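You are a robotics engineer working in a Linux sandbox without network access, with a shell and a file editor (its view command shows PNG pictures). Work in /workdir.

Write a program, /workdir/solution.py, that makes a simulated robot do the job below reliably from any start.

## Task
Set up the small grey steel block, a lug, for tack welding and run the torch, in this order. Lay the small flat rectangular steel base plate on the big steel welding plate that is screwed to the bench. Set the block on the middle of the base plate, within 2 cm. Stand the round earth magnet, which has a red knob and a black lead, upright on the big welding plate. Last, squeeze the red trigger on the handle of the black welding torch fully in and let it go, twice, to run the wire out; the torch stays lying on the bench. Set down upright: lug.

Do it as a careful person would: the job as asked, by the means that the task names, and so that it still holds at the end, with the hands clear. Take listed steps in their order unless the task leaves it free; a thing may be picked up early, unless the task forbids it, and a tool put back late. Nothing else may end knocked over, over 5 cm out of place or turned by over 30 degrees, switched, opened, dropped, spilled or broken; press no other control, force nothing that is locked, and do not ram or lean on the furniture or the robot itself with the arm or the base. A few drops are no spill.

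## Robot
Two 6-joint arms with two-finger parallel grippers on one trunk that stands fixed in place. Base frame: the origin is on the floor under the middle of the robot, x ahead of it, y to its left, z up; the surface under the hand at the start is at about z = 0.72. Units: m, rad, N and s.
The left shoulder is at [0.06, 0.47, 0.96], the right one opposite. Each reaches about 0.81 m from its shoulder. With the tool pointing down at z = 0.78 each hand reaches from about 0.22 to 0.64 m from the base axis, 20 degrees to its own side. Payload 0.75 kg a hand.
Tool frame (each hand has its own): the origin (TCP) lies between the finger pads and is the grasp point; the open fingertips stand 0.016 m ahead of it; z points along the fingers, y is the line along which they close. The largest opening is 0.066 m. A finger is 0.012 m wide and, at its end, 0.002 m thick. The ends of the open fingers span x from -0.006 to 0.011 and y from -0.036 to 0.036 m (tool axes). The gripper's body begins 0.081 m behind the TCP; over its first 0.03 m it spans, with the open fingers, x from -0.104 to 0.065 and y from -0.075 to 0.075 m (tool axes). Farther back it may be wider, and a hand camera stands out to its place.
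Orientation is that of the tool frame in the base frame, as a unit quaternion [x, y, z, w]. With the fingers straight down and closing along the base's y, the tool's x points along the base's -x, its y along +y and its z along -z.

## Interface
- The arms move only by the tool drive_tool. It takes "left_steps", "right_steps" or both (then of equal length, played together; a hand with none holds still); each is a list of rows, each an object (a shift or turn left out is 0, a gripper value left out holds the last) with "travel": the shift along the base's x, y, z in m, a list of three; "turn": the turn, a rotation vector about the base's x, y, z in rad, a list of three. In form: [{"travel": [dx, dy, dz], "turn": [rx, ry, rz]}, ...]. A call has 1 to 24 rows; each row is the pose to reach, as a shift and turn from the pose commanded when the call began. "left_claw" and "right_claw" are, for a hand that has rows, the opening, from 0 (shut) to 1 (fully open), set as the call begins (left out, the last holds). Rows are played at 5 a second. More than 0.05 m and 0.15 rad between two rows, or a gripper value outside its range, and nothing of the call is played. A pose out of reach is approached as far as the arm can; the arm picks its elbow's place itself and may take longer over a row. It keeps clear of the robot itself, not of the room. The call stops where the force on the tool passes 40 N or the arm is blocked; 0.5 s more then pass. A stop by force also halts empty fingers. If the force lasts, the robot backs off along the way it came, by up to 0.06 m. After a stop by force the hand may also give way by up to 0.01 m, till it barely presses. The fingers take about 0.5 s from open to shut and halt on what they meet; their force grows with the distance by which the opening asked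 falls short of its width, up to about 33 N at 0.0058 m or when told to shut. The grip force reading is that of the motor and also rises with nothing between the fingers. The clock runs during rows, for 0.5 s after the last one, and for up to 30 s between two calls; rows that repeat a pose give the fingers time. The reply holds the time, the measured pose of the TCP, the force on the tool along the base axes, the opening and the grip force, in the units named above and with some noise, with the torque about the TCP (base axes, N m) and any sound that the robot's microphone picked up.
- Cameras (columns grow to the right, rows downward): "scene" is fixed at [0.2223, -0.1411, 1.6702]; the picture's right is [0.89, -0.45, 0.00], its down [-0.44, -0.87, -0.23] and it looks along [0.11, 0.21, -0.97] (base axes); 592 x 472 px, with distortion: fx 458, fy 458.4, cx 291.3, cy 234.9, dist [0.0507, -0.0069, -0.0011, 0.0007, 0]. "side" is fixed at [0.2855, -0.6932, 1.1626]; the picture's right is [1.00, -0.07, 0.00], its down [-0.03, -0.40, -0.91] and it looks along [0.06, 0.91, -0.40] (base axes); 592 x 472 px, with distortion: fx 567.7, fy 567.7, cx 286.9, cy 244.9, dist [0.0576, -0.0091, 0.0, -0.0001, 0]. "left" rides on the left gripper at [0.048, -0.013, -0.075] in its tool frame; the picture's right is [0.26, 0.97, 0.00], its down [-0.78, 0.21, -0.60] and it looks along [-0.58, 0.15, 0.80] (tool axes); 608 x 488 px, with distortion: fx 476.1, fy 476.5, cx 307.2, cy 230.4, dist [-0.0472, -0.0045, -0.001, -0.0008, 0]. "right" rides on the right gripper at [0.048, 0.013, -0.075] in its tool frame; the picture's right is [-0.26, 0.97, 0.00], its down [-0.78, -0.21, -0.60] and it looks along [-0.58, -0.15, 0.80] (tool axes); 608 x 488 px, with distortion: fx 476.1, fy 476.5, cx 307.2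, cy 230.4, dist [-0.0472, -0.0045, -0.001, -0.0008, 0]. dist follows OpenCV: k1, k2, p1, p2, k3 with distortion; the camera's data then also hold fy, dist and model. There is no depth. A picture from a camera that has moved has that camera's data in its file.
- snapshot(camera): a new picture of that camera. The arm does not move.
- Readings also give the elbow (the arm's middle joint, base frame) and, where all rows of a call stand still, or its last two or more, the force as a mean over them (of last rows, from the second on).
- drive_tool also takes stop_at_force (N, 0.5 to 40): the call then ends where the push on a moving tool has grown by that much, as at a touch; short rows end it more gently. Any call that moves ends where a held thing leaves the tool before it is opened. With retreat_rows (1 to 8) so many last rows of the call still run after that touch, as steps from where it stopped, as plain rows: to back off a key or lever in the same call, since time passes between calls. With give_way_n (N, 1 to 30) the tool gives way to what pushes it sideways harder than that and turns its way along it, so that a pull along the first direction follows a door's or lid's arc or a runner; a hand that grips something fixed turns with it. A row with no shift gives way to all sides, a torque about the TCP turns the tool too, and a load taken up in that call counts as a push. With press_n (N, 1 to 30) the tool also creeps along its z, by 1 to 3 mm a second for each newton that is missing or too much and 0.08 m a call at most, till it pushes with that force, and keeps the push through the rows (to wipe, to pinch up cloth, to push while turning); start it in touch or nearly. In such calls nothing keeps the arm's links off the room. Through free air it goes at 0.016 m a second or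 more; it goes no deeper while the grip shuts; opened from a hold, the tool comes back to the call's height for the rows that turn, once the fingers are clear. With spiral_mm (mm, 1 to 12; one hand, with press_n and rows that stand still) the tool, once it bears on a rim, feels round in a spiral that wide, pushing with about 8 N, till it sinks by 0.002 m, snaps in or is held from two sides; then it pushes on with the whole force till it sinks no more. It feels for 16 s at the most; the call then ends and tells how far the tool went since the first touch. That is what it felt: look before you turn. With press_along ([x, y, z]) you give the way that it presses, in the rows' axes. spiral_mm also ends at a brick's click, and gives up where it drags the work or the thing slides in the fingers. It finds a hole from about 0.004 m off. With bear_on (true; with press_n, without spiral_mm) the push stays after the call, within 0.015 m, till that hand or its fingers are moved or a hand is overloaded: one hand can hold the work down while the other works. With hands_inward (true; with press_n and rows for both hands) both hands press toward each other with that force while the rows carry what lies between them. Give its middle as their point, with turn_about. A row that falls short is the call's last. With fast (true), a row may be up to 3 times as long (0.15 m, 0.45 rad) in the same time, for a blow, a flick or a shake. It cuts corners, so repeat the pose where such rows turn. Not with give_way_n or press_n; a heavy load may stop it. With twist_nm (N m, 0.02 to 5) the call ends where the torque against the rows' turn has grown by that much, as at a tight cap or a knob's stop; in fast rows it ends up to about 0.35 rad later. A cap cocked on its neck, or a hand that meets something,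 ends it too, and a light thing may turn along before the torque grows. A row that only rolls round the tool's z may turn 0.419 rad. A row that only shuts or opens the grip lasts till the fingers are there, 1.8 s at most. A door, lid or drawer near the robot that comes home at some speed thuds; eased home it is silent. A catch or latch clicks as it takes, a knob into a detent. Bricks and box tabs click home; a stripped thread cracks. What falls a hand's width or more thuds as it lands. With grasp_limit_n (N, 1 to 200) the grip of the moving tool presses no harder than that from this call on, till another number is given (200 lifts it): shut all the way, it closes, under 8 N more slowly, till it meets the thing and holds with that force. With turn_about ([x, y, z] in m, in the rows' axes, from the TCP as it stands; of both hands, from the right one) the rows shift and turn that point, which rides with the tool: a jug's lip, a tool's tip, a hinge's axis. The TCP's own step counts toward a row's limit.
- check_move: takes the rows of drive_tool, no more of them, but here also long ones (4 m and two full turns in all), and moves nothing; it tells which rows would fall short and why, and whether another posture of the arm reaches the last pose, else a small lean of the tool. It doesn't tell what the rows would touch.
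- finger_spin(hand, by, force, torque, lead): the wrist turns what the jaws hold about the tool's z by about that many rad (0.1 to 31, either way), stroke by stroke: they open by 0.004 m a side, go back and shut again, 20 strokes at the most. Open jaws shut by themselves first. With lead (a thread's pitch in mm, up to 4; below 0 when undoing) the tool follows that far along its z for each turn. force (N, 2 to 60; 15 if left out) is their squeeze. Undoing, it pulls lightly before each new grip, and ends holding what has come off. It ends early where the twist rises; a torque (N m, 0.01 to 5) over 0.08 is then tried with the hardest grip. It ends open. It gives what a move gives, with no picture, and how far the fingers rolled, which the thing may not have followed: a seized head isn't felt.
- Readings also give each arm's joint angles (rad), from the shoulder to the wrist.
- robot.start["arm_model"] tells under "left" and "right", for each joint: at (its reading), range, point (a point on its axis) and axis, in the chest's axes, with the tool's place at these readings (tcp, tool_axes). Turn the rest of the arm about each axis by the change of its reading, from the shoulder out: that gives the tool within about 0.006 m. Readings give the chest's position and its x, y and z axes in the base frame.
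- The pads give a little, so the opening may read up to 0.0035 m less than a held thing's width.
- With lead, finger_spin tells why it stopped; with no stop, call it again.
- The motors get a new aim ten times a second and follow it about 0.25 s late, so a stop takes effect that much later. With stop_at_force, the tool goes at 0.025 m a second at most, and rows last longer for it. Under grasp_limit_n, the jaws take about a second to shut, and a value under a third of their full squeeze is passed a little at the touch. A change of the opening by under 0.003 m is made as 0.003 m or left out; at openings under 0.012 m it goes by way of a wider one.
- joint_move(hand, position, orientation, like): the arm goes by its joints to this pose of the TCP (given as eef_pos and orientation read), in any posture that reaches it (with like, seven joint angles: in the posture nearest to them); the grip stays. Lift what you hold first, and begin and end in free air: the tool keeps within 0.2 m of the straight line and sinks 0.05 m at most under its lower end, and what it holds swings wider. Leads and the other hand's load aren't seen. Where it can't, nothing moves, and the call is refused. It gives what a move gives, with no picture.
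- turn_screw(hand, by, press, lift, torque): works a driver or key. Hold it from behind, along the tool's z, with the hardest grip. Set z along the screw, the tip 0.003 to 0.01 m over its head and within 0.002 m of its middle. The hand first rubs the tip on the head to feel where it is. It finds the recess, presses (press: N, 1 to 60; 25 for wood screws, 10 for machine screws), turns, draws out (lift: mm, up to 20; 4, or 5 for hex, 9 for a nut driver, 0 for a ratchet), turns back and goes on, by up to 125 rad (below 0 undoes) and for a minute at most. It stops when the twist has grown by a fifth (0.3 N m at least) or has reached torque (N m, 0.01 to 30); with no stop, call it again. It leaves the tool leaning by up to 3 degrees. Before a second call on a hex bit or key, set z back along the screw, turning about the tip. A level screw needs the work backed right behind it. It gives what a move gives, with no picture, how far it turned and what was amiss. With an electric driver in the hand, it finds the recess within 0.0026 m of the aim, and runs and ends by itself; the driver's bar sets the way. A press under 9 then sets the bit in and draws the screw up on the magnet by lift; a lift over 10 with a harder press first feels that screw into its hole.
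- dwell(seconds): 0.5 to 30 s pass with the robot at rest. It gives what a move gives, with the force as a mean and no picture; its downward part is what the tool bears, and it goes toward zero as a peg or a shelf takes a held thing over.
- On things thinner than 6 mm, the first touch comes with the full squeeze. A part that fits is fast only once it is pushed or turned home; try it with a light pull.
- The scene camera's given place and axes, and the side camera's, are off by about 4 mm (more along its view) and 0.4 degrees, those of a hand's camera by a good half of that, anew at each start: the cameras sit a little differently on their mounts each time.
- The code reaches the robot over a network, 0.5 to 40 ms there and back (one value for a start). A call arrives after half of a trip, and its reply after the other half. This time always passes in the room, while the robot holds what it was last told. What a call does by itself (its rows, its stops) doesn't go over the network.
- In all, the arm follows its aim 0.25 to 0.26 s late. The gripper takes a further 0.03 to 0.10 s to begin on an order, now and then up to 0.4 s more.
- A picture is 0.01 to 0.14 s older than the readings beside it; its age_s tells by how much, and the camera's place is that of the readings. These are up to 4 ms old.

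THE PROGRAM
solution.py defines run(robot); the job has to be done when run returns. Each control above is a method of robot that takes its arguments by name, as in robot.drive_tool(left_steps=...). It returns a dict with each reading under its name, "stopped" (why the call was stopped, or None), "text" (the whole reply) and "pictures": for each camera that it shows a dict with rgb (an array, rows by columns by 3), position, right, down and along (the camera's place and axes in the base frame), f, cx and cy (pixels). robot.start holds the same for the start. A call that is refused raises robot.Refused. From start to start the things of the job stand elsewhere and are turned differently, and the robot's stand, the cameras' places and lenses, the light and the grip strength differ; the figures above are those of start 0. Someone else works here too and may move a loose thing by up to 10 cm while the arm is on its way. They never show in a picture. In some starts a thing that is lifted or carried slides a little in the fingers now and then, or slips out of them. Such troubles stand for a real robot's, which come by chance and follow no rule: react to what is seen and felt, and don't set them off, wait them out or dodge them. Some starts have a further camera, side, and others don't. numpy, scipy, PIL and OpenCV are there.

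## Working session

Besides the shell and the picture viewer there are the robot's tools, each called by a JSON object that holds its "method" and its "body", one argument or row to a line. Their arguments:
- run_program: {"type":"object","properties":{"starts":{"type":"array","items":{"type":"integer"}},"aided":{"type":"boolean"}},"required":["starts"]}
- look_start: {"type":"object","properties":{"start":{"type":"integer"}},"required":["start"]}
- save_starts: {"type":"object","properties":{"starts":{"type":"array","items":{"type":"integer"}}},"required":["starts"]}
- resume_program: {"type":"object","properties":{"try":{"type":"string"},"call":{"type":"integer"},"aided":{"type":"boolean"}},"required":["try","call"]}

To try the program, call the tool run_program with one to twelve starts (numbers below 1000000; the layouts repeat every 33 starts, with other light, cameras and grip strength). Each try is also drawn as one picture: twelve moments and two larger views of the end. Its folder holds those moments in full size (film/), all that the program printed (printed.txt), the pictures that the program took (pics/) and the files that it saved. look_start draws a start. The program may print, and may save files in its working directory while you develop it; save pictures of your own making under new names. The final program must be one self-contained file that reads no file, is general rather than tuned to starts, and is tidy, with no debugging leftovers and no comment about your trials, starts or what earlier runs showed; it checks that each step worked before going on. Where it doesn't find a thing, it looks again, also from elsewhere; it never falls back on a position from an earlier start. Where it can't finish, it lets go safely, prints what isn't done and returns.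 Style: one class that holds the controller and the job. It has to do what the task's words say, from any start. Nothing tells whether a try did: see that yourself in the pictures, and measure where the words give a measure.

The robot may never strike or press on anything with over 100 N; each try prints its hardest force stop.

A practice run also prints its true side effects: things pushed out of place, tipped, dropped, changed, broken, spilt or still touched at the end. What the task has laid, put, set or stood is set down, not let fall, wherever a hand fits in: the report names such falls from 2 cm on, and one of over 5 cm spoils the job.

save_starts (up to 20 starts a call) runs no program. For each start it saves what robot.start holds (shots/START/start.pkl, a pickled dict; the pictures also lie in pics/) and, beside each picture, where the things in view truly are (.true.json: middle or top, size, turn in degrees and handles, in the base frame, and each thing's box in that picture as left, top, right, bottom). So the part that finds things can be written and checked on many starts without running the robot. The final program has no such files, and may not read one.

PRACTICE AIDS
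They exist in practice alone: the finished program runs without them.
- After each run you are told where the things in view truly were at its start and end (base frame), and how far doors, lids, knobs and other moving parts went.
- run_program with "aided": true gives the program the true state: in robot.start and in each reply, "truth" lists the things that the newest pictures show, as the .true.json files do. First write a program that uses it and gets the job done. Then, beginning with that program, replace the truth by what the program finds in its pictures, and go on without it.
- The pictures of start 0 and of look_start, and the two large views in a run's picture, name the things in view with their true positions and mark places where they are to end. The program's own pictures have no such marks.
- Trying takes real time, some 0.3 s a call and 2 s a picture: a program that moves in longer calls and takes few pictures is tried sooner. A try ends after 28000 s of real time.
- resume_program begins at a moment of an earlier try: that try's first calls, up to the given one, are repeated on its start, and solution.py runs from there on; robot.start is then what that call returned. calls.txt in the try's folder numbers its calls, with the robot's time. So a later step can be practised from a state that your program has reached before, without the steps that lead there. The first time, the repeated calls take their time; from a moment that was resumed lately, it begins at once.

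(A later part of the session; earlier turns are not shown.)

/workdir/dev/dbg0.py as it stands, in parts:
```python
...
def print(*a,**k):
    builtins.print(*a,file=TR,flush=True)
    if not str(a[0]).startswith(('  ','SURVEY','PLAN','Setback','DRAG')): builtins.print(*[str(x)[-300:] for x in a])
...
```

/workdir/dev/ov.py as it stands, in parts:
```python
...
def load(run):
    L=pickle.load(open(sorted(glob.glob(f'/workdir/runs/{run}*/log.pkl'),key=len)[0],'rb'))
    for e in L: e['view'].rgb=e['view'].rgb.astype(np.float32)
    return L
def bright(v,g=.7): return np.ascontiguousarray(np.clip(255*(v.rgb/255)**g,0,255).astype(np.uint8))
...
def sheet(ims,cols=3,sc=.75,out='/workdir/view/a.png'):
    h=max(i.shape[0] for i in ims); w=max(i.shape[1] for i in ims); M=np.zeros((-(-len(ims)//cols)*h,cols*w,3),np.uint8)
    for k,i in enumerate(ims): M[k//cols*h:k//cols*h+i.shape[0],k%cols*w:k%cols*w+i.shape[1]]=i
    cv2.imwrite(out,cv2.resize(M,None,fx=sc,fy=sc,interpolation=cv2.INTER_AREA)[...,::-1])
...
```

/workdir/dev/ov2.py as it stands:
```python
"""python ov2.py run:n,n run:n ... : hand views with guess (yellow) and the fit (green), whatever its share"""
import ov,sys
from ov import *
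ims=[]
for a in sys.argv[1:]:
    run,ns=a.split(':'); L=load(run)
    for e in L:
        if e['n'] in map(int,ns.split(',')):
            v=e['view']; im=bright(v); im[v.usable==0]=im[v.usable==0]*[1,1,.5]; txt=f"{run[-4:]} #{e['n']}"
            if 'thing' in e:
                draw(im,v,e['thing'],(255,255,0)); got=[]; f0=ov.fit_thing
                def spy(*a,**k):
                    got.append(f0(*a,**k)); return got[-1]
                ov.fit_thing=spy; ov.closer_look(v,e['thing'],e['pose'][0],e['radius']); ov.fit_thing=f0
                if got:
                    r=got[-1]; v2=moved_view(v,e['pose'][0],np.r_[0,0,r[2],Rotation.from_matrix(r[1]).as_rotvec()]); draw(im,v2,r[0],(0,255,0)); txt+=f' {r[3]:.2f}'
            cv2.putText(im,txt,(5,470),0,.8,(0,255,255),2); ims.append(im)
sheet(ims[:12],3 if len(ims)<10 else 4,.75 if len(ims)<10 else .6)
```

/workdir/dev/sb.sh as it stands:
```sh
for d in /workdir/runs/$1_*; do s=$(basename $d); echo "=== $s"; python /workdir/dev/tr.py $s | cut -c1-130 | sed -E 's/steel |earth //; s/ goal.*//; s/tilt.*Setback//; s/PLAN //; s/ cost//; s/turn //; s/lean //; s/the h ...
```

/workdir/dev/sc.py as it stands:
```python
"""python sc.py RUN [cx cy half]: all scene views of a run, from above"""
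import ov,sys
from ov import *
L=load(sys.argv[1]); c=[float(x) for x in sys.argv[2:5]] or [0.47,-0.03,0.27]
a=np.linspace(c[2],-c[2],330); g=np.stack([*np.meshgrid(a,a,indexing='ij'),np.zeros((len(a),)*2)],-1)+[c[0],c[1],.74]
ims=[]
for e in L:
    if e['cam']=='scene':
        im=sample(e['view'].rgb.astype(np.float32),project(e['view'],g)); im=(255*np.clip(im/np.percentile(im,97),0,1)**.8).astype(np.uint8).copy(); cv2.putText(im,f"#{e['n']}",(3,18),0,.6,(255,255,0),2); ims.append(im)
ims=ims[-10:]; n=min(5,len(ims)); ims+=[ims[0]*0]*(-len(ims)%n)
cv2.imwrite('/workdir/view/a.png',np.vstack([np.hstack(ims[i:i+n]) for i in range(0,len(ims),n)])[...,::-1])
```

```bash
cd /workdir/dev; bash sb.sh 032 | cut -c1-200
```

```text
=== 032_start41
DRAG False; base plate right 2.5 180 -10; 
    12 r 258,-133,733 323,-10 d0,-1,5 F-4,-15,24 e1.75 w66 T !! row 1 the force on the t
DRAG False; base plate right 3.9 0 20; base plate left -0.2 180 0; lug left 0.1 180 0; magnet right 5.6 340 50; 
=== 032_start45
base plate right 2.7 0 -10; 
    21 r 623,-361,778 220,-10 d-43,34,10 F10,2,0 e1.07 w0 !! row 18 the held thing lef
DRAG False; base plate right 3.7 0 20; lug right 0.8 0 -20; magnet right 0.5 110 -20; 
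=== 032_start46
DRAG False; base plate right 2.3 180 0; base plate left 0.3 180 10; lug left 0.0 180 0; magnet left 3.6 340 50; 
    94 l 489,7,804 -20,50 d35,-13,-16 F-1,1,-2 e0.98 w0 !! row 20 the held thing lef
magnet left 3.2 290 50; 
=== 032_start47
base plate left 2.1 0 -10; 
    #15 sight (261,-72,720) 63.9 -> None share 0.40 : unseen
DRAG False; base plate right 2.9 0 -10; 
    37 r 282,4,766 290,-10 d-5,-8,14 F6,7,1 e1.22 w0 !! row 20 the held thing lef
base plate left 0.7 180 0; lug left 0.1 0 10; 
    99 l 345,177,800 11,10 d0,-0,-2 F-3,4,-1 e1.73 w0 !! row 6 the held thing lef
lug left 0.1 180 0; magnet right 14.7 10 50; magnet left 0.3 340 20; 
    202 l 518,161,804 340,20 d-18,-29,4 F1,-1,-0 e1.26 w0 !! row 7 the held thing lef
magnet left 0.7 120 -20; 
    242 l 486,83,786 121,-20 d-3,2,-26 F0,-0,-4 e1.13 w38 T !! row 23 the force on the t
magnet left 0.8 310 20; 
=== 032_start48
base plate left 0.5 0 0; lug left 0.2 180 0; magnet right 12.7 10 50; 
    61 r 549,-22,823 10,50 d-26,-12,14 F1,2,0 e0.96 w66 !! row 21 the force on the t
magnet left 7.3 300 50; 
    88 l 546,-43,791 -60,50 d-1,0,-28 F-2,0,-0 e0.76 w31 T !! row 12 the force on the t
magnet right 14.3 10 50; 
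    117 r 539,-25,817 10,50 d-9,6,-8 F-19,6,1 e0.99 w66 Setback: something is in the way of the right hand.
    119 r 530,-19,869 10,50 d-1,-0,-60 F2,2,0 e0.99 w66 !! row 16 the force on the t
magnet right 17.2 10 50; 
    141 r 539,-24,817 10,50 d-1,6,7 F3,14,11 e0.99 w65 Setback: something is in the way of the right hand.
magnet right 18.8 10 50; 
    159 r 550,-22,823 10,50 d-26,-12,15 F4,6,-0 e0.94 w66 !! row 21 the force on the t
magnet right 20.3 10 50; 
    181 r 539,-24,817 10,50 d-9,6,-6 F-29,-3,5 e0.99 w66 Setback: something is in the way of the right hand.
    183 r 530,-18,871 10,49 d-2,-0,-61 F4,4,-2 e0.99 w66 !! row 16 the force on the t
magnet right 23.1 10 50; 
    205 r 539,-24,817 10,50 d-0,4,8 F1,5,6 e0.99 w64 Setback: something is in the way of the right hand.
magnet right 24.9 0 50; magnet left 0.2 330 10; 
=== 032_start60
base plate left 2.2 0 -20; 
    #11 sight (226,36,720) 7.7 -> None share 0.45 : unseen
DRAG False; base plate right 4.2 0 -20; base plate left 0.5 180 10; 
    59 l 548,254,779 320,10 d-136,-196,9 F5,-6,0 e1.18 w0 !! row 5 the held thing lef
base plate left 0.8 180 10; lug left 0.8 0 -20; magnet right 6.3 10 50; 
    149 r 605,-107,803 10,50 d-0,-0,-6 F1,-1,-2 e1.08 w0 !! row 19 the held thing lef
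magnet right 7.3 10 50; 
=== 032_start62
    #10 sight (256,65,720) 93.4 -> None share 0.41 : unseen
base plate left -0.2 180 0; lug left 0.4 0 -10; magnet left 5.5 300 50; 
=== 032_start63
DRAG True; base plate left 0.6 180 0; lug left 1.3 180 10; magnet right 7.5 10 50; 
=== 032_start64
base plate left -0.0 180 0; lug left 0.0 180 0; magnet right 10.3 10 40; magnet left 0.4 160 -20; 
=== 032_start65
base plate left 1.1 0 0; lug left 0.4 180 0; magnet right 5.2 10 50; 
=== 032_start66
base plate left -0.2 180 0; lug left 0.1 180 0; magnet right 7.3 350 50; 
=== 032_start85
base plate left 1.4 0 -10; 
    27 l 492,264,778 40,-10 d-50,-102,-1 F6,-4,-0 e1.20 w0 !! row 17 the held thing lef
base plate left 1.6 180 0; lug left 0.9 270 -10; 
    81 l 273,85,797 -9,-10 d-1,-1,-2 F-6,8,-0 e1.39 w0 !! row 6 the held thing lef
lug left 1.3 90 20; magnet right 3.3 10 40; 
```

```bash
cd /workdir/dev; python tr.py 032_start48 56 145 | cut -c1-150; python ov2.py 032_start48:59,60,112,114,136,138
```

```text
56 l 0,210,970 -103,0 d0,-2,0 F-2,-14,-1 e1.95 w66
59 r 484,-50,842 10,29 d-1,-0,0 F-0,-1,4 e1.06 w66
#60 sight (566,-35,720) 0.0 -> (549,-21,720) 0.0 share 1.00 tilt [0.1 2.2 0. ] rise -2.7
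61 r 549,-22,823 10,50 d-26,-12,14 F1,2,0 e0.96 w66
!! row 21 the force on the t
#62 fingers 1.0 w 66.1 grip 0.2 at (522,-33,835) 6.2 40.8
64 r 523,-34,896 6,41 d-0,0,-0 F-2,-5,-6 e0.90 w66
68 r 0,-210,970 103,0 d-0,-4,-5 F-1,12,-0 e1.98 w66
71 l 516,392,861 280,-10 d-0,-1,-2 F-17,3,-1 e1.28 w66
#72 sight (522,364,732) 82.5 -> (510,364,732) 81.3 share 0.73 tilt [-1. 0.1 -0. ] rise 3.7
#73 sight (508,366,740) 90.0 -> (510,367,740) 89.5 share 0.22 tilt [-1. 2. 0.] rise 4.5
PLAN earth magnet left cost 7.3 turn 300 lean 50 goal (532,162,732) -10.0
77 l 523,37,842 300,29 d-1,1,-3 F2,-1,5 e0.91 w66
#78 sight (565,-35,720) 0.0 -> (551,-40,720) 0.0 share 0.90 tilt [-0.6 1.8 0. ] rise 7.9
80 l 551,-40,823 300,50 d-0,-1,-2 F-8,5,6 e0.77 w66
82 l 551,-40,785 300,50 d-1,-0,-3 F-17,12,9 e0.76 w66
#83 sight (551,-40,720) 0.0 -> (547,-43,720) 0.0 share 0.85 tilt [-0.6 0.1 0. ] rise 5.0
84 l 547,-44,769 300,50 d1,-1,4 F-6,5,6 e0.75 w66
#85 sight (547,-43,720) 0.0 -> (547,-43,720) 0.0 share 0.84 tilt [-0.8 -0.1 0. ] rise 4.9
86 l 547,-43,763 300,50 d-1,-0,1 F2,-3,4 e0.76 w66
#87 fingers 0.0 w 31.1 grip 32.9 at (546,-42,762) -60.2 50.4
88 l 546,-43,791 -60,50 d-1,0,-28 F-2,0,-0 e0.76 w31 T
!! row 12 the force on the t
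89 l 546,-43,771 -60,50 d-0,2,-8 F-5,3,4 e0.77 w31 T
90 l 546,-43,766 -60,50 d-1,1,-3 F-8,7,11 e0.77 w31 T
91 l 546,-43,761 -60,50 d1,-1,2 F2,-1,8 e0.75 w31 T
92 l 546,-43,756 -60,50 d2,-1,7 F1,1,10 e0.76 w31 T
93 l 546,-43,758 -60,50 d2,-1,5 F-9,6,5 e0.75 w31 T
#94 fingers 1.0 w 66.1 grip 0.0 at (547,-43,762) -60.0 50.7
96 l 548,-44,823 -60,51 d-0,2,-2 F2,-1,3 e0.80 w66
102 l 0,210,970 -103,0 d1,-3,-5 F-2,-15,0 e1.95 w66
105 l 503,384,861 320,-10 d-1,3,1 F-3,0,3 e1.25 w66
#106 sight (522,364,732) 82.5 -> (509,367,732) 80.8 share 0.83 tilt [-0.5 0.2 -0. ] rise 4.4
#107 sight (509,370,740) 89.5 -> (511,371,740) 89.7 share 0.21 tilt [0.6 0.7 0. ] rise 4.0
PLAN earth magnet right cost 14.3 turn 10 lean 50 goal (370,70,720) 80.0
109 l 0,210,970 -103,0 d-2,-1,-1 F-3,-13,0 e1.95 w66
112 r 485,-52,842 10,29 d-0,-2,-0 F-1,-1,5 e1.06 w66
#113 sight (567,-37,720) 0.0 -> (550,-22,720) 0.0 share 1.00 tilt [ 0.1 2.2 -0. ] rise -2.9
115 r 539,-25,817 10,50 d-10,6,-8 F-15,-10,6 e1.00 w66
116 r 539,-25,817 10,50 d-9,6,-6 F-22,-17,-8 e0.97 w66
117 r 539,-25,817 10,50 d-9,6,-8 F-19,6,1 e0.99 w66
Setback: something is in the way of the right hand.
#118 fingers 1.0 w 66.1 grip 0.1 at (529,-18,809) 10.0 49.6
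119 r 530,-19,869 10,50 d-1,-0,-60 F2,2,0 e0.99 w66
!! row 16 the force on the t
#120 fingers 1.0 w 66.1 grip 0.0 at (528,-19,808) 10.7 48.1
122 r 529,-19,869 11,48 d1,-3,-1 F1,1,-8 e0.99 w66
126 r 0,-210,970 103,0 d-1,1,-3 F-3,11,-0 e1.96 w66
129 l 501,377,861 340,-10 d-0,2,-3 F3,1,6 e1.22 w66
#130 sight (519,365,732) 82.5 -> (509,367,732) 80.9 share 0.80 tilt [-0.7 -0.8 -0. ] rise 2.8
#131 sight (515,371,740) 89.7 -> (510,369,740) 90.2 share 0.28 tilt [-1. 0.6 0. ] rise 2.8
PLAN earth magnet right cost 17.2 turn 10 lean 50 goal (370,70,720) 80.0
133 l 0,210,970 -103,0 d-0,-2,3 F-2,-14,-0 e1.95 w66
136 r 484,-52,842 10,29 d-2,-2,-6 F-10,-12,2 e1.06 w66
#137 sight (566,-37,720) 0.0 -> (550,-22,720) 0.0 share 1.00 tilt [0.2 2.3 0. ] rise -2.5
139 r 539,-24,817 10,50 d-2,5,10 F-6,-5,8 e1.00 w66
140 r 539,-24,817 10,50 d-1,6,7 F-9,-6,12 e0.98 w65
141 r 539,-24,817 10,50 d-1,6,7 F3,14,11 e0.99 w65
Setback: something is in the way of the right hand.
#142 fingers 1.0 w 64.8 grip 0.1 at (537,-18,823) 11.3 51.0
144 r 538,-18,884 11,51 d5,-15,-14 F4,6,-6 e1.00 w66
```

```bash
cd /workdir/dev; python tr.py 032_start48 200 260 | cut -c1-150; python - <<'EOF'
import ov
from ov import *
L=load('032_start48')
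ims=[]
for e in L:
    if e['cam']=='right' and len(ims)<6 and 55<e['n']<260:
        ims.append(bright(e['view'])); cv2.putText(ims[-1],f"#{e['n']}",(5,470),0,.8,(0,255,255),2)
print([ (e['n'],e['cam']) for e in L])
for e in L:
    if e['cam']=='side': ims.append(bright(e['view']))
sheet(ims[:6],3,.75)
EOF
ls /workdir/runs/032_start48/film; cp /workdir/view/a.png /workdir/view/b.png; python sc.py 032_start48 0.56 -0.05 0.2
```

```text
200 r 484,-51,842 10,29 d-1,-1,-3 F-1,-0,4 e1.05 w66
#201 sight (566,-36,720) 0.0 -> (551,-22,720) 0.0 share 1.00 tilt [0.1 2.2 0. ] rise -2.8
203 r 539,-24,817 10,50 d-8,9,-3 F-14,-11,5 e0.99 w66
204 r 539,-24,817 10,50 d0,5,8 F7,19,2 e0.99 w65
205 r 539,-24,817 10,50 d-0,4,8 F1,5,6 e0.99 w64
Setback: something is in the way of the right hand.
#206 fingers 1.0 w 64.4 grip 0.1 at (539,-19,825) 11.3 50.7
208 r 539,-20,885 11,51 d8,-17,-4 F1,2,-5 e0.98 w66
212 r 0,-210,970 103,0 d-1,2,-2 F-2,11,-0 e1.95 w66
215 l 496,372,861 350,-10 d0,1,-2 F-9,2,2 e1.24 w66
#216 sight (522,361,732) 82.5 -> (509,366,732) 81.0 share 0.78 tilt [-1. -1.2 0. ] rise 2.2
#217 sight (508,372,740) 89.8 -> (510,369,740) 90.2 share 0.29 tilt [-1.3 0.5 0. ] rise 2.6
PLAN earth magnet right cost 24.9 turn 0 lean 50 goal (370,100,720) 30.0
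219 l 0,210,970 -103,0 d-0,-1,3 F-2,-15,1 e1.95 w66
224 r 484,-38,842 0,29 d-0,-3,-5 F-2,-3,2 e0.91 w66
#225 sight (567,-37,720) 0.0 -> (552,-22,720) 0.0 share 0.97 tilt [ 0.2 2.1 -0. ] rise -3.3
227 r 552,-23,823 0,50 d-1,4,-1 F-10,-15,6 e0.76 w66
229 r 552,-23,785 0,50 d2,-3,0 F-2,-2,4 e0.76 w66
#230 sight (552,-22,720) 0.0 -> (547,-22,720) 0.0 share 0.97 tilt [1.7 1.7 0. ] rise -3.5
232 r 546,-22,769 0,50 d-2,1,-1 F-4,-5,5 e0.77 w66
#233 sight (547,-22,720) 0.0 -> (547,-21,720) 0.0 share 1.00 tilt [1.8 2.1 0. ] rise -3.5
234 r 546,-21,763 0,50 d-0,0,1 F1,0,5 e0.76 w66
#235 fingers 0.0 w 31.1 grip 32.9 at (545,-21,763) 0.2 50.1
237 r 546,-21,791 0,50 d0,-1,-2 F2,3,2 e0.78 w31 T
241 r 496,-21,793 0,50 d1,-1,-4 F5,5,-3 e1.00 w31
243 r 370,100,793 30,50 d5,-3,2 F3,4,-0 e1.06 w31
244 r 370,100,789 30,50 d-1,0,-2 F0,-6,2 e1.03 w31
245 r 370,100,771 30,50 d-2,0,1 F2,1,2 e1.04 w31 T
246 r 370,100,766 30,50 d-2,0,0 F-2,-4,2 e1.03 w31 T
247 r 370,100,761 30,50 d-3,1,2 F-2,-13,5 e1.03 w31 T
248 r 370,100,756 30,50 d-2,3,7 F0,-2,6 e1.01 w31 T
249 r 370,100,758 30,50 d-2,3,6 F4,7,-6 e1.02 w31 T
#250 fingers 1.0 w 65.8 grip 0.0 at (367,103,763) 30.3 50.9
252 r 367,103,824 30,51 d-4,5,9 F2,2,2 e1.05 w66
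255 r 0,-210,970 103,0 d3,1,-2 F-1,12,-1 e1.96 w66
258 l 498,369,861 350,-10 d0,-0,-0 F3,-1,5 e1.23 w66
#259 sight (519,362,732) 82.5 -> (509,368,732) 80.9 share 0.70 tilt [-0.6 -0.6 0. ] rise 2.4
#260 sight (512,370,740) 90.2 -> (510,370,740) 90.0 share 0.76 tilt [-0.8 0.7 0. ] rise 2.8
PLAN earth magnet left cost 0.2 turn 330 lean 10 goal (472,163,732) 0.0
[(6, 'scene'), (9, 'left'), (11, 'left'), (26, 'scene'), (29, 'left'), (31, 'left'), (33, 'left'), (35, 'left'), (50, 'scene'), (53, 'left'), (54, 'left'), (60, 'right'), (69, 'scene'), (72, 'left'), (73, 'left'), (78, 'left'), (83, 'left'), (85, 'left'), (103, 'scene'), (106, 'left'), (107, 'left'), (113, 'right'), (127, 'scene'), (130, 'left'), (131, 'left'), (137, 'right'), (148, 'scene'), (151, 'left'), (152, 'left'), (158, 'right'), (167, 'scene'), (170, 'left'), (171, 'left'), (177, 'right'), (191, 'scene'), (194, 'left'), (195, 'left'), (201, 'right'), (213, 'scene'), (216, 'left'), (217, 'left'), (225, 'right'), (230, 'right'), (233, 'right'), (256, 'scene'), (259, 'left'), (260, 'left'), (263, 'left'), (266, 'left'), (268, 'left'), (284, 'scene'), (287, 'left'), (288, 'left'), (293, 'right'), (295, 'right'), (306, 'scene'), (309, 'left'), (310, 'left')]
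00_0s.png
01_36s.png
02_85s.png
03_128s.png
04_205s.png
05_294s.png
06_452s.png
07_599s.png
08_734s.png
09_825s.png
10_962s.png
11_1043s.png
```

View /workdir/view/b.png

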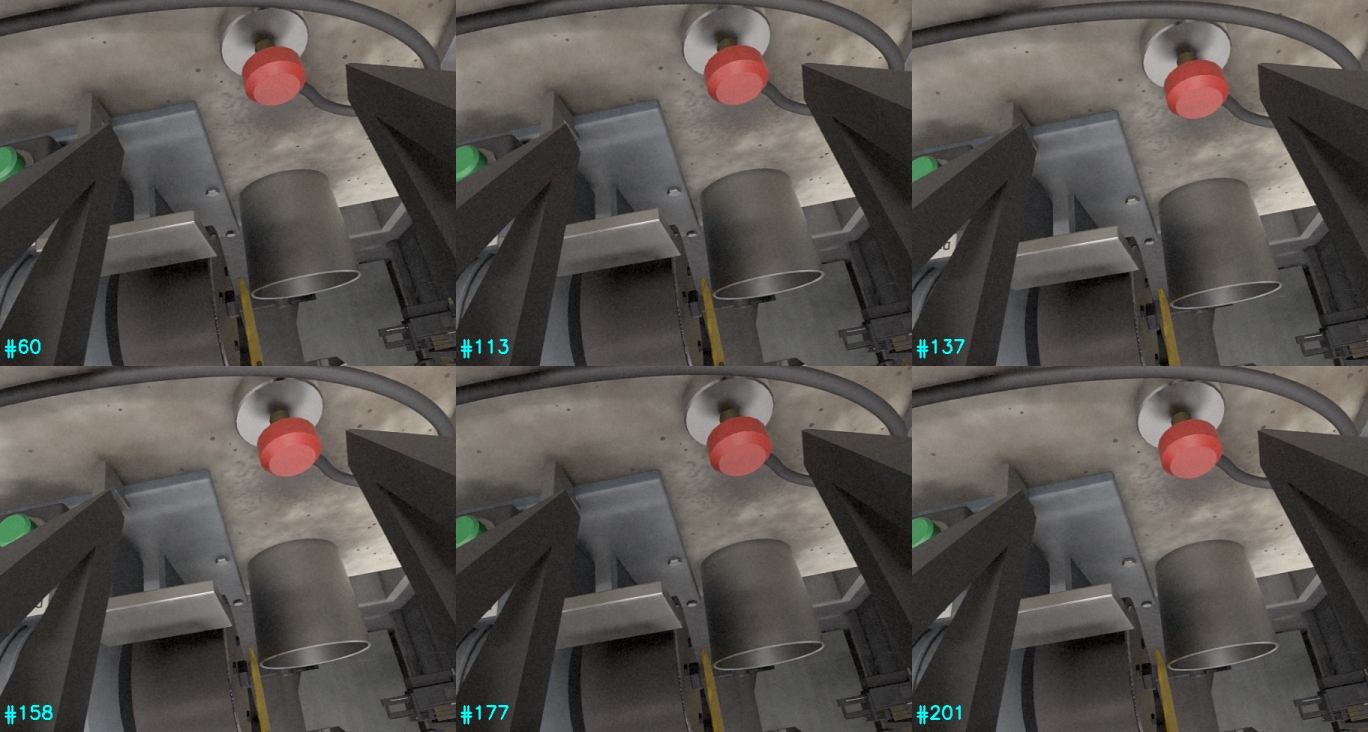

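View /workdir/view/a.png

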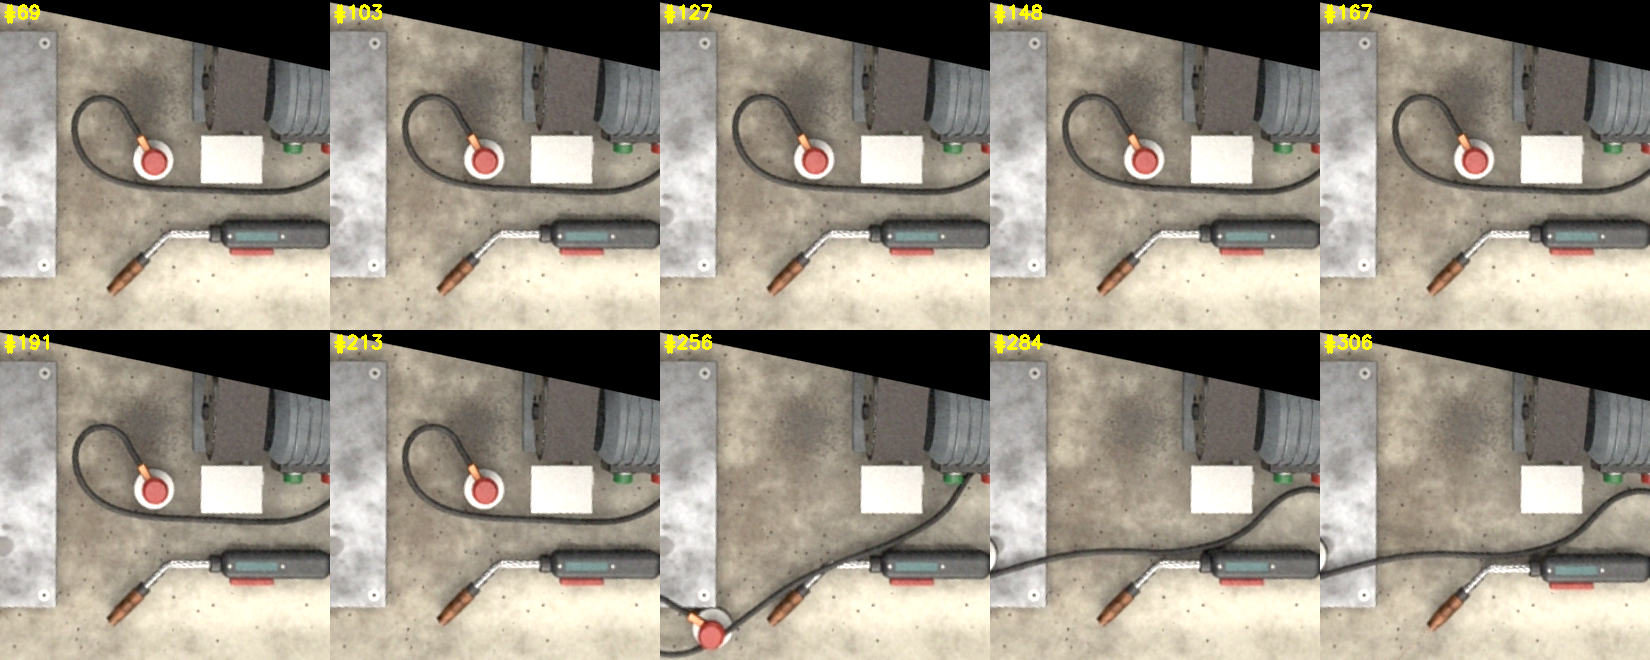

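```bash
cd /workdir/dev; for s in 62 63 64 65; do echo == $s; python tr.py 032_start$s | grep -A9 -B0 "PLAN earth" >/dev/null; python tr.py 032_start$s | grep " T" | tail -7 | cut -c1-110; done; grep -c . /workdir/runs/032_start62/calls.txt; cat /workdir/runs/032_start62/printed.txt | head; python tr.py 032_start47 196 275 | cut -c1-120
```

```text
== 62
== 63
DRAG True
== 64
== 65
145
The job is done.
real 400 calls 145 clock 442.3
196 l 412,46,768 340,20 d0,-1,1 F1,-2,6 e1.24 w66
#197 sight (409,47,720) 0.0 -> (410,47,720) 0.0 share 0.98 tilt [3.3 0.4 0. ] rise -1.1
198 l 412,47,762 340,20 d-1,1,-2 F-4,4,6 e1.24 w66
#199 fingers 0.0 w 31.2 grip 33.3 at (412,47,760) -19.8 19.5
200 l 412,48,788 -20,20 d0,0,-6 F-1,0,-13 e1.23 w31 T
201 l 412,48,802 -20,20 d-1,2,0 F12,-18,-10 e1.24 w31
202 l 518,161,804 340,20 d-18,-29,4 F1,-1,-0 e1.26 w0
!! row 7 the held thing lef
203 l 499,132,810 -20,20 d-0,-1,-0 F-1,1,-7 e1.26 w0 T
#204 fingers 1.0 w 65.5 grip 0.0 at (497,128,811) -20.4 20.6
205 l 498,128,871 -20,21 d-1,0,-4 F0,1,-9 e1.21 w66
207 l 0,210,970 -103,0 d-0,1,-1 F-1,-12,-0 e1.96 w66
211 r 520,-146,844 240,-20 d-2,-1,-0 F1,2,5 e1.19 w66
#212 sight (518,-149,720) 271.4 -> None share 0.45 tilt [0. 0. 0.] rise 0.0
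218 r 496,-211,825 70,10 d2,1,2 F8,5,1 e1.28 w66
#219 sight (518,-149,720) 271.4 -> (510,-159,720) 268.6 share 0.62 tilt [-0.6 -0.6 -0. ] rise -0.0
221 r 0,-210,970 103,0 d1,2,-6 F-2,13,-1 e1.96 w66
223 l 518,373,855 340,0 d1,-1,2 F-15,3,1 e1.31 w66
#224 sight (557,367,732) 120.0 -> (552,357,732) 119.9 share 0.81 tilt [0.2 0.6 0. ] rise -1.9
#225 sight (555,346,740) 18.4 -> (551,352,740) 19.2 share 0.24 tilt [1.8 1.5 0. ] rise 0.9
PLAN earth magnet left cost 0.7 turn 120 lean -20 goal (515,162,732) 0.0
230 l 489,89,875 120,-20 d0,1,0 F3,-2,5 e1.10 w66
#231 sight (494,80,720) 0.0 -> (487,77,720) -0.0 share 1.00 tilt [2.2 2. 0. ] rise -14.3
233 l 484,82,819 120,-20 d-2,1,-1 F-5,6,3 e1.13 w66
235 l 484,82,781 120,-20 d-0,-1,1 F2,-1,5 e1.14 w66
#236 sight (487,77,720) -0.0 -> (489,80,720) 0.0 share 0.97 tilt [2.6 1.8 0. ] rise -15.6
238 l 487,85,765 120,-20 d3,0,1 F-4,1,4 e1.12 w66
#239 sight (489,80,720) 0.0 -> (490,80,720) 0.0 share 0.99 tilt [3. 1.5 0. ] rise -15.9
240 l 488,85,759 120,-20 d-1,0,-1 F-1,0,4 e1.14 w66
#241 fingers 0.0 w 37.4 grip 32.9 at (485,83,757) 120.5 -20.0
242 l 486,83,786 121,-20 d-3,2,-26 F0,-0,-4 e1.13 w38 T
!! row 23 the force on the t
243 l 486,83,766 121,-20 d-3,2,-6 F12,-8,4 e1.14 w37 T
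244 l 486,83,760 121,-20 d-2,2,-1 F-8,7,11 e1.15 w37 T
245 l 486,83,756 121,-20 d-1,1,4 F-8,6,15 e1.15 w37 T
246 l 486,83,750 121,-20 d-0,-0,9 F-13,12,17 e1.15 w37 T
247 l 486,83,752 121,-20 d0,-1,7 F5,-3,14 e1.14 w37 T
#248 fingers 1.0 w 65.5 grip 0.0 at (482,79,757) 120.2 -20.2
250 l 482,79,817 120,-20 d-0,-0,-2 F4,-3,-5 e1.14 w66
253 l 0,210,970 -103,0 d-0,0,-3 F-3,-13,-0 e1.97 w66
257 r 481,-195,835 50,0 d0,-1,-2 F1,1,3 e1.14 w66
#258 sight (510,-159,720) 268.6 -> (509,-160,720) 268.6 share 0.64 tilt [-0.4 -0.5 -0. ] rise -1.4
261 r 0,-210,970 103,0 d-0,2,1 F-2,15,-1 e1.95 w66
263 l 514,378,855 340,0 d2,1,2 F-17,2,-1 e1.34 w66
#264 sight (557,367,732) 120.0 -> (552,358,732) 119.9 share 0.80 tilt [0.4 0.6 0. ] rise -2.4
#265 sight (551,353,740) 19.2 -> (553,351,740) 18.3 share 0.33 tilt [1. 0.2 0. ] rise -2.0
PLAN earth magnet left cost 0.8 turn 310 lean 20 goal (545,192,732) 0.0
267 l 459,122,863 310,12 d-4,-2,0 F1,0,4 e1.21 w66
#268 sight (493,80,720) 0.0 -> (490,73,720) 0.0 share 0.58 tilt [ 1.2 -0. 0. ] rise -13.3
270 l 492,71,822 310,20 d-1,2,-5 F-15,13,1 e1.06 w66
272 l 492,71,784 310,20 d1,-0,4 F-4,3,4 e1.08 w66
#273 sight (490,73,720) 0.0 -> (489,76,720) -0.0 share 0.69 tilt [ 0.9 -0.6 0. ] rise -14.3
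275 l 491,75,768 310,20 d1,1,-0 F-4,3,4 e1.10 w66
```

```bash
cd /workdir/dev; ls -la /workdir/runs/032_start62/ /workdir/runs/032_start64/; wc -l /workdir/runs/032_start6[2-5]/trace.txt; tail -5 /workdir/runs/032_start62/trace.txt | cut -c1-200; cat tr.py
```

```text
/workdir/runs/032_start62/:
total 32032
drwxr-xr-x  4 agent agent     4096 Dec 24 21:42 .
drwxr-xr-x 98 agent agent     4096 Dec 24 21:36 ..
-rw-r--r--  1 agent agent     3135 Jan  1  1970 calls.txt
drwxr-xr-x  2 agent agent     4096 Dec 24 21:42 film
-rw-r--r--  1 agent agent  1026076 Jan  1  1970 film.png
-rw-r--r--  1 agent agent 31650020 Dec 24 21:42 log.pkl
drwxr-xr-x  2 agent agent     4096 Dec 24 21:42 pics
-rw-r--r--  1 agent agent       48 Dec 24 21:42 printed.txt
-rw-r--r--  1 agent agent    74186 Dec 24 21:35 solution.py
-rw-r--r--  1 agent agent    13478 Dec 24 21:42 trace.txt

/workdir/runs/032_start64/:
total 33220
drwxr-xr-x  4 agent agent     4096 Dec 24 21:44 .
drwxr-xr-x 98 agent agent     4096 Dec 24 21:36 ..
-rw-r--r--  1 agent agent     3902 Jan  1  1970 calls.txt
drwxr-xr-x  2 agent agent     4096 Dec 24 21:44 film
-rw-r--r--  1 agent agent  1059777 Jan  1  1970 film.png
-rw-r--r--  1 agent agent 32837596 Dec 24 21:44 log.pkl
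drwxr-xr-x  2 agent agent     4096 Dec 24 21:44 pics
-rw-r--r--  1 agent agent       48 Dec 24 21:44 printed.txt
-rw-r--r--  1 agent agent    74186 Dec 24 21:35 solution.py
-rw-r--r--  1 agent agent    14813 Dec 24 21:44 trace.txt
  135 /workdir/runs/032_start62/trace.txt
  134 /workdir/runs/032_start63/trace.txt
  148 /workdir/runs/032_start64/trace.txt
  122 /workdir/runs/032_start65/trace.txt
  539 total
  #143 sight (0.04, 0.02, 0.03) (539.2,369.1,740) 71.5 -> (545.2,361.3,740) 71.6  share 0.21 tilt [-1.2 -0.1  0. ] rise 1.6 mount 1.00
SURVEY inspect (539.4,355.2,740) 71.5 ('(545.4,347.4,740) 71.6', (0.04, 0.02, 0.03), array([-2.9, -4.1]))
  #145 t442.3 l to (0.0,210.0,970.0) -103.1 0.0 err [ 0.7 -0.8 -3.9] [-0.2  0.3] F[ -2. -12.   0.] w66.0 43
The job is done.
real 400 calls 145 clock 442.3
"""python tr.py RUN from to : compact trace"""
import re,glob,sys
exec(''.join(open('/workdir/dev/'+f).read() for f in ('p1.py','p1b.py','p2.py')))
f=sorted(glob.glob(f'/workdir/runs/{sys.argv[1]}*/trace.txt'),key=len)[0]; L=open(f).read().split('\n')
def short(l):
    m=re.match(r'  #(\d+) t([\d.]+) (\w) to \(([^)]*)\) (\S+) (\S+) err \[([^]]*)\] \[([^]]*)\] F\[([^]]*)\] w(\S+) (.*)',l)
    if m:
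        h='left' if m[3]=='l' else 'right'; g=np.r_[np.array(eval(m[4]))/1000,np.radians([float(m[5]),float(m[6])])]; e=np.array(m[7].split(),float)
        p=g+np.r_[e/1000,np.radians(np.array(m[8].split(),float))]; q=joint_angles(h,p[:3],tool_axes(p)); I=lambda v:','.join(f'{x:.0f}' for x in v)
        return f"{m[1]} {m[3]} {I(g[:3]*1000)} {I(np.degrees(g[3:]))} d{I(e)} F{I(np.array(m[9].split(),float))} e{q[2]:.2f} w{float(m[10]):.0f}"+(' T' if 'touch' in m[11] else '')
    l=re.sub(r'Setback: the \w+ hand stopped in (row \d+) \(\w+ hand\): (.{18}).*',r'!! \1 \2',l)
    l=re.sub(r'sight \([^)]*\)','sight',l); l=re.sub(r'(\d)\.\d(?=[,)])',r'\1',l); l=re.sub(r' mount.*| None$','',l)
    return re.sub(r' +',' ',l).strip()[:130]
if len(sys.argv)==2:
    n=0
    for i,l in enumerate(L):
        if l.startswith(('PLAN','DRAG')): print(short(l))
        elif l.startswith('Setback'): print('   ',short(L[i-1]),short(l))
else:
    n=0
    for l in L:
        m=re.search(r'#(\d+)',l); n=int(m[1]) if m else n
        if int(sys.argv[2])<=n<=int(sys.argv[3]) and (len(sys.argv)>4 or not l.startswith('SURVEY')): print(short(l))
```

```bash
cd /workdir/dev; for s in 62 63 64 65 60; do echo == $s; python tr.py 032_start$s 0 400 | grep " T$" | tail -6 | cut -c1-110; done
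```

```text
== 62
101 l 539,155,783 290,50 d-1,-3,0 F-8,2,8 e1.40 w31 T
102 l 539,155,778 -70,50 d-3,-3,-2 F-8,2,7 e1.40 w31 T
103 l 539,155,773 -70,50 d-2,-4,-1 F-8,1,8 e1.39 w31 T
104 l 539,155,768 -70,50 d-1,-6,3 F-8,1,9 e1.39 w31 T
105 l 539,155,763 -70,50 d-1,-7,3 F2,-2,-2 e1.39 w31 T
106 l 538,148,768 -70,50 d-3,-1,-2 F15,-7,-12 e1.39 w31 T
== 63
96 r 602,-78,792 10,50 d-1,-2,-9 F5,4,-1 e0.96 w31 T
104 r 515,60,783 30,50 d-2,-1,-2 F1,-1,2 e0.81 w31 T
105 r 515,60,778 30,50 d-2,2,-0 F-1,-5,3 e0.79 w31 T
106 r 515,60,773 30,50 d-1,3,4 F-8,-15,8 e0.79 w31 T
107 r 515,60,768 30,50 d-1,-0,6 F-3,-6,1 e0.81 w31 T
108 r 514,60,776 30,51 d2,-1,-3 F6,6,0 e0.80 w31 T
== 64
103 r 400,40,748 20,40 d6,10,26 F0,-8,7 e1.06 w31 T
132 l 433,42,787 160,-20 d-2,2,-7 F5,-6,-5 e1.15 w31 T
139 l 499,116,779 160,-20 d1,1,1 F1,-1,2 e1.20 w31 T
140 l 499,116,774 160,-20 d1,1,1 F-4,1,2 e1.20 w31 T
141 l 499,116,769 160,-20 d3,4,1 F-4,3,-4 e1.21 w31 T
142 l 502,119,772 160,-20 d0,0,-2 F10,-10,5 e1.20 w31 T
== 65
73 l 538,284,760 -150,0 d3,-1,7 F-14,6,3 e1.11 w20 T
102 r 586,-87,789 10,50 d-1,-1,-8 F-5,-7,-0 e1.08 w31 T
109 r 503,52,783 30,50 d0,0,4 F2,4,1 e0.91 w31 T
110 r 503,52,778 30,50 d-1,0,2 F-8,-13,4 e0.90 w31 T
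111 r 503,52,773 30,50 d-2,1,1 F2,0,-0 e0.90 w31 T
112 r 501,54,776 30,50 d0,-0,-2 F6,9,-7 e0.90 w31 T
== 60
150 r 604,-107,799 10,50 d-1,-1,-4 F1,1,2 e1.09 w0 T
180 r 599,-97,790 10,50 d-3,-2,-12 F5,5,-4 e1.07 w31 T
188 r 515,55,783 30,50 d-1,0,-1 F-2,-6,3 e0.83 w31 T
189 r 515,55,778 30,50 d-1,1,0 F0,1,2 e0.82 w31 T
190 r 515,55,773 30,50 d-2,2,1 F-2,-3,0 e0.82 w31 T
191 r 514,57,776 30,50 d0,-1,-2 F7,13,-5 e0.82 w31 T
```

```bash
cd /workdir/dev; python tr.py 032_start64 76 135 | cut -c1-120; python sc.py 032_start64 0.48 -0.03 0.22
```

```text
77 r 507,-113,854 10,20 d-2,-2,2 F0,1,4 e1.09 w66
#78 sight (575,-101,720) 0.0 -> (578,-102,720) -0.0 share 0.95 tilt [-0.4 0.6 0. ] rise 0.4
80 r 569,-104,819 10,40 d-0,2,0 F-1,-2,5 e1.11 w66
82 r 575,-103,783 10,40 d-1,-2,-1 F-5,-5,6 e1.09 w66
#83 sight (578,-102,720) -0.0 -> (576,-100,720) -0.0 share 1.00 tilt [-1.9 0.7 -0. ] rise -0.6
84 r 576,-100,768 10,40 d2,2,3 F3,5,5 e1.05 w66
#85 sight (576,-100,720) -0.0 -> (576,-99,720) 0.0 share 0.97 tilt [-2.3 0.6 -0. ] rise -0.7
86 r 577,-100,763 10,40 d-2,-0,-2 F-0,-2,5 e1.06 w66
#87 fingers 0.0 w 31.2 grip 26.7 at (575,-100,760) 10.1 40.0
89 r 576,-100,789 10,40 d-1,-3,-11 F7,6,-3 e1.07 w31 T
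92 r 526,-109,806 10,40 d1,1,2 F15,14,-14 e1.31 w31
94 r 400,40,793 20,40 d4,-2,5 F2,-1,3 e1.11 w31
95 r 400,40,789 20,40 d-0,-0,-0 F4,2,2 e1.11 w31
97 r 400,40,771 20,40 d-1,2,5 F1,1,6 e1.09 w31 T
98 r 400,40,766 20,40 d0,4,10 F-3,-11,10 e1.08 w31 T
99 r 400,40,761 20,40 d2,6,15 F1,-2,10 e1.08 w31 T
100 r 400,40,756 20,40 d3,7,20 F-2,-10,11 e1.07 w31 T
101 r 400,40,751 20,40 d5,9,24 F-0,-5,15 e1.06 w31 T
102 r 400,40,746 20,40 d7,10,28 F4,2,15 e1.06 w31 T
103 r 400,40,748 20,40 d6,10,26 F0,-8,7 e1.06 w31 T
#104 fingers 1.0 w 65.9 grip 0.1 at (401,50,771) 20.6 41.7
107 r 402,51,831 21,42 d-3,4,3 F-0,-2,-6 e1.06 w66
110 r 0,-210,970 103,0 d2,-0,1 F-2,13,-1 e1.96 w66
113 l 485,331,855 340,0 d1,1,1 F-16,4,1 e1.43 w66
#114 sight (527,318,732) 120.0 -> (536,313,732) 119.9 share 0.92 tilt [ 0.6 -0.9 -0. ] rise 2.7
#115 sight (537,310,740) 20.2 -> (535,309,740) 19.9 share 0.28 tilt [ 0.3 -1.3 0. ] rise 2.0
PLAN earth magnet left cost 0.4 turn 160 lean -20 goal (504,113,732) 0.0
120 l 420,40,875 160,-20 d-2,-2,2 F-2,2,4 e1.12 w66
#121 sight (428,37,720) 0.0 -> (436,40,720) -0.0 share 1.00 tilt [ 0.3 -1.3 0. ] rise 1.9
123 l 432,42,819 160,-20 d0,2,-2 F-2,-0,5 e1.14 w66
125 l 432,42,781 160,-20 d1,1,-0 F-4,5,5 e1.16 w66
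#126 sight (436,40,720) -0.0 -> (437,39,720) 0.0 share 1.00 tilt [ 0.4 -1.5 0. ] rise 1.2
127 l 432,42,765 160,-20 d-0,-2,3 F3,-3,5 e1.14 w66
#128 sight (437,39,720) 0.0 -> (437,39,720) 0.0 share 0.97 tilt [ 0.4 -1.8 0. ] rise 1.1
129 l 432,41,759 160,-20 d0,-0,-0 F1,-2,4 e1.14 w66
#130 fingers 0.0 w 31.2 grip 26.7 at (432,41,758) 160.2 -20.0
132 l 433,42,787 160,-20 d-2,2,-7 F5,-6,-5 e1.15 w31 T
134 l 433,42,801 160,-20 d1,0,-0 F7,-9,-11 e1.13 w31
```

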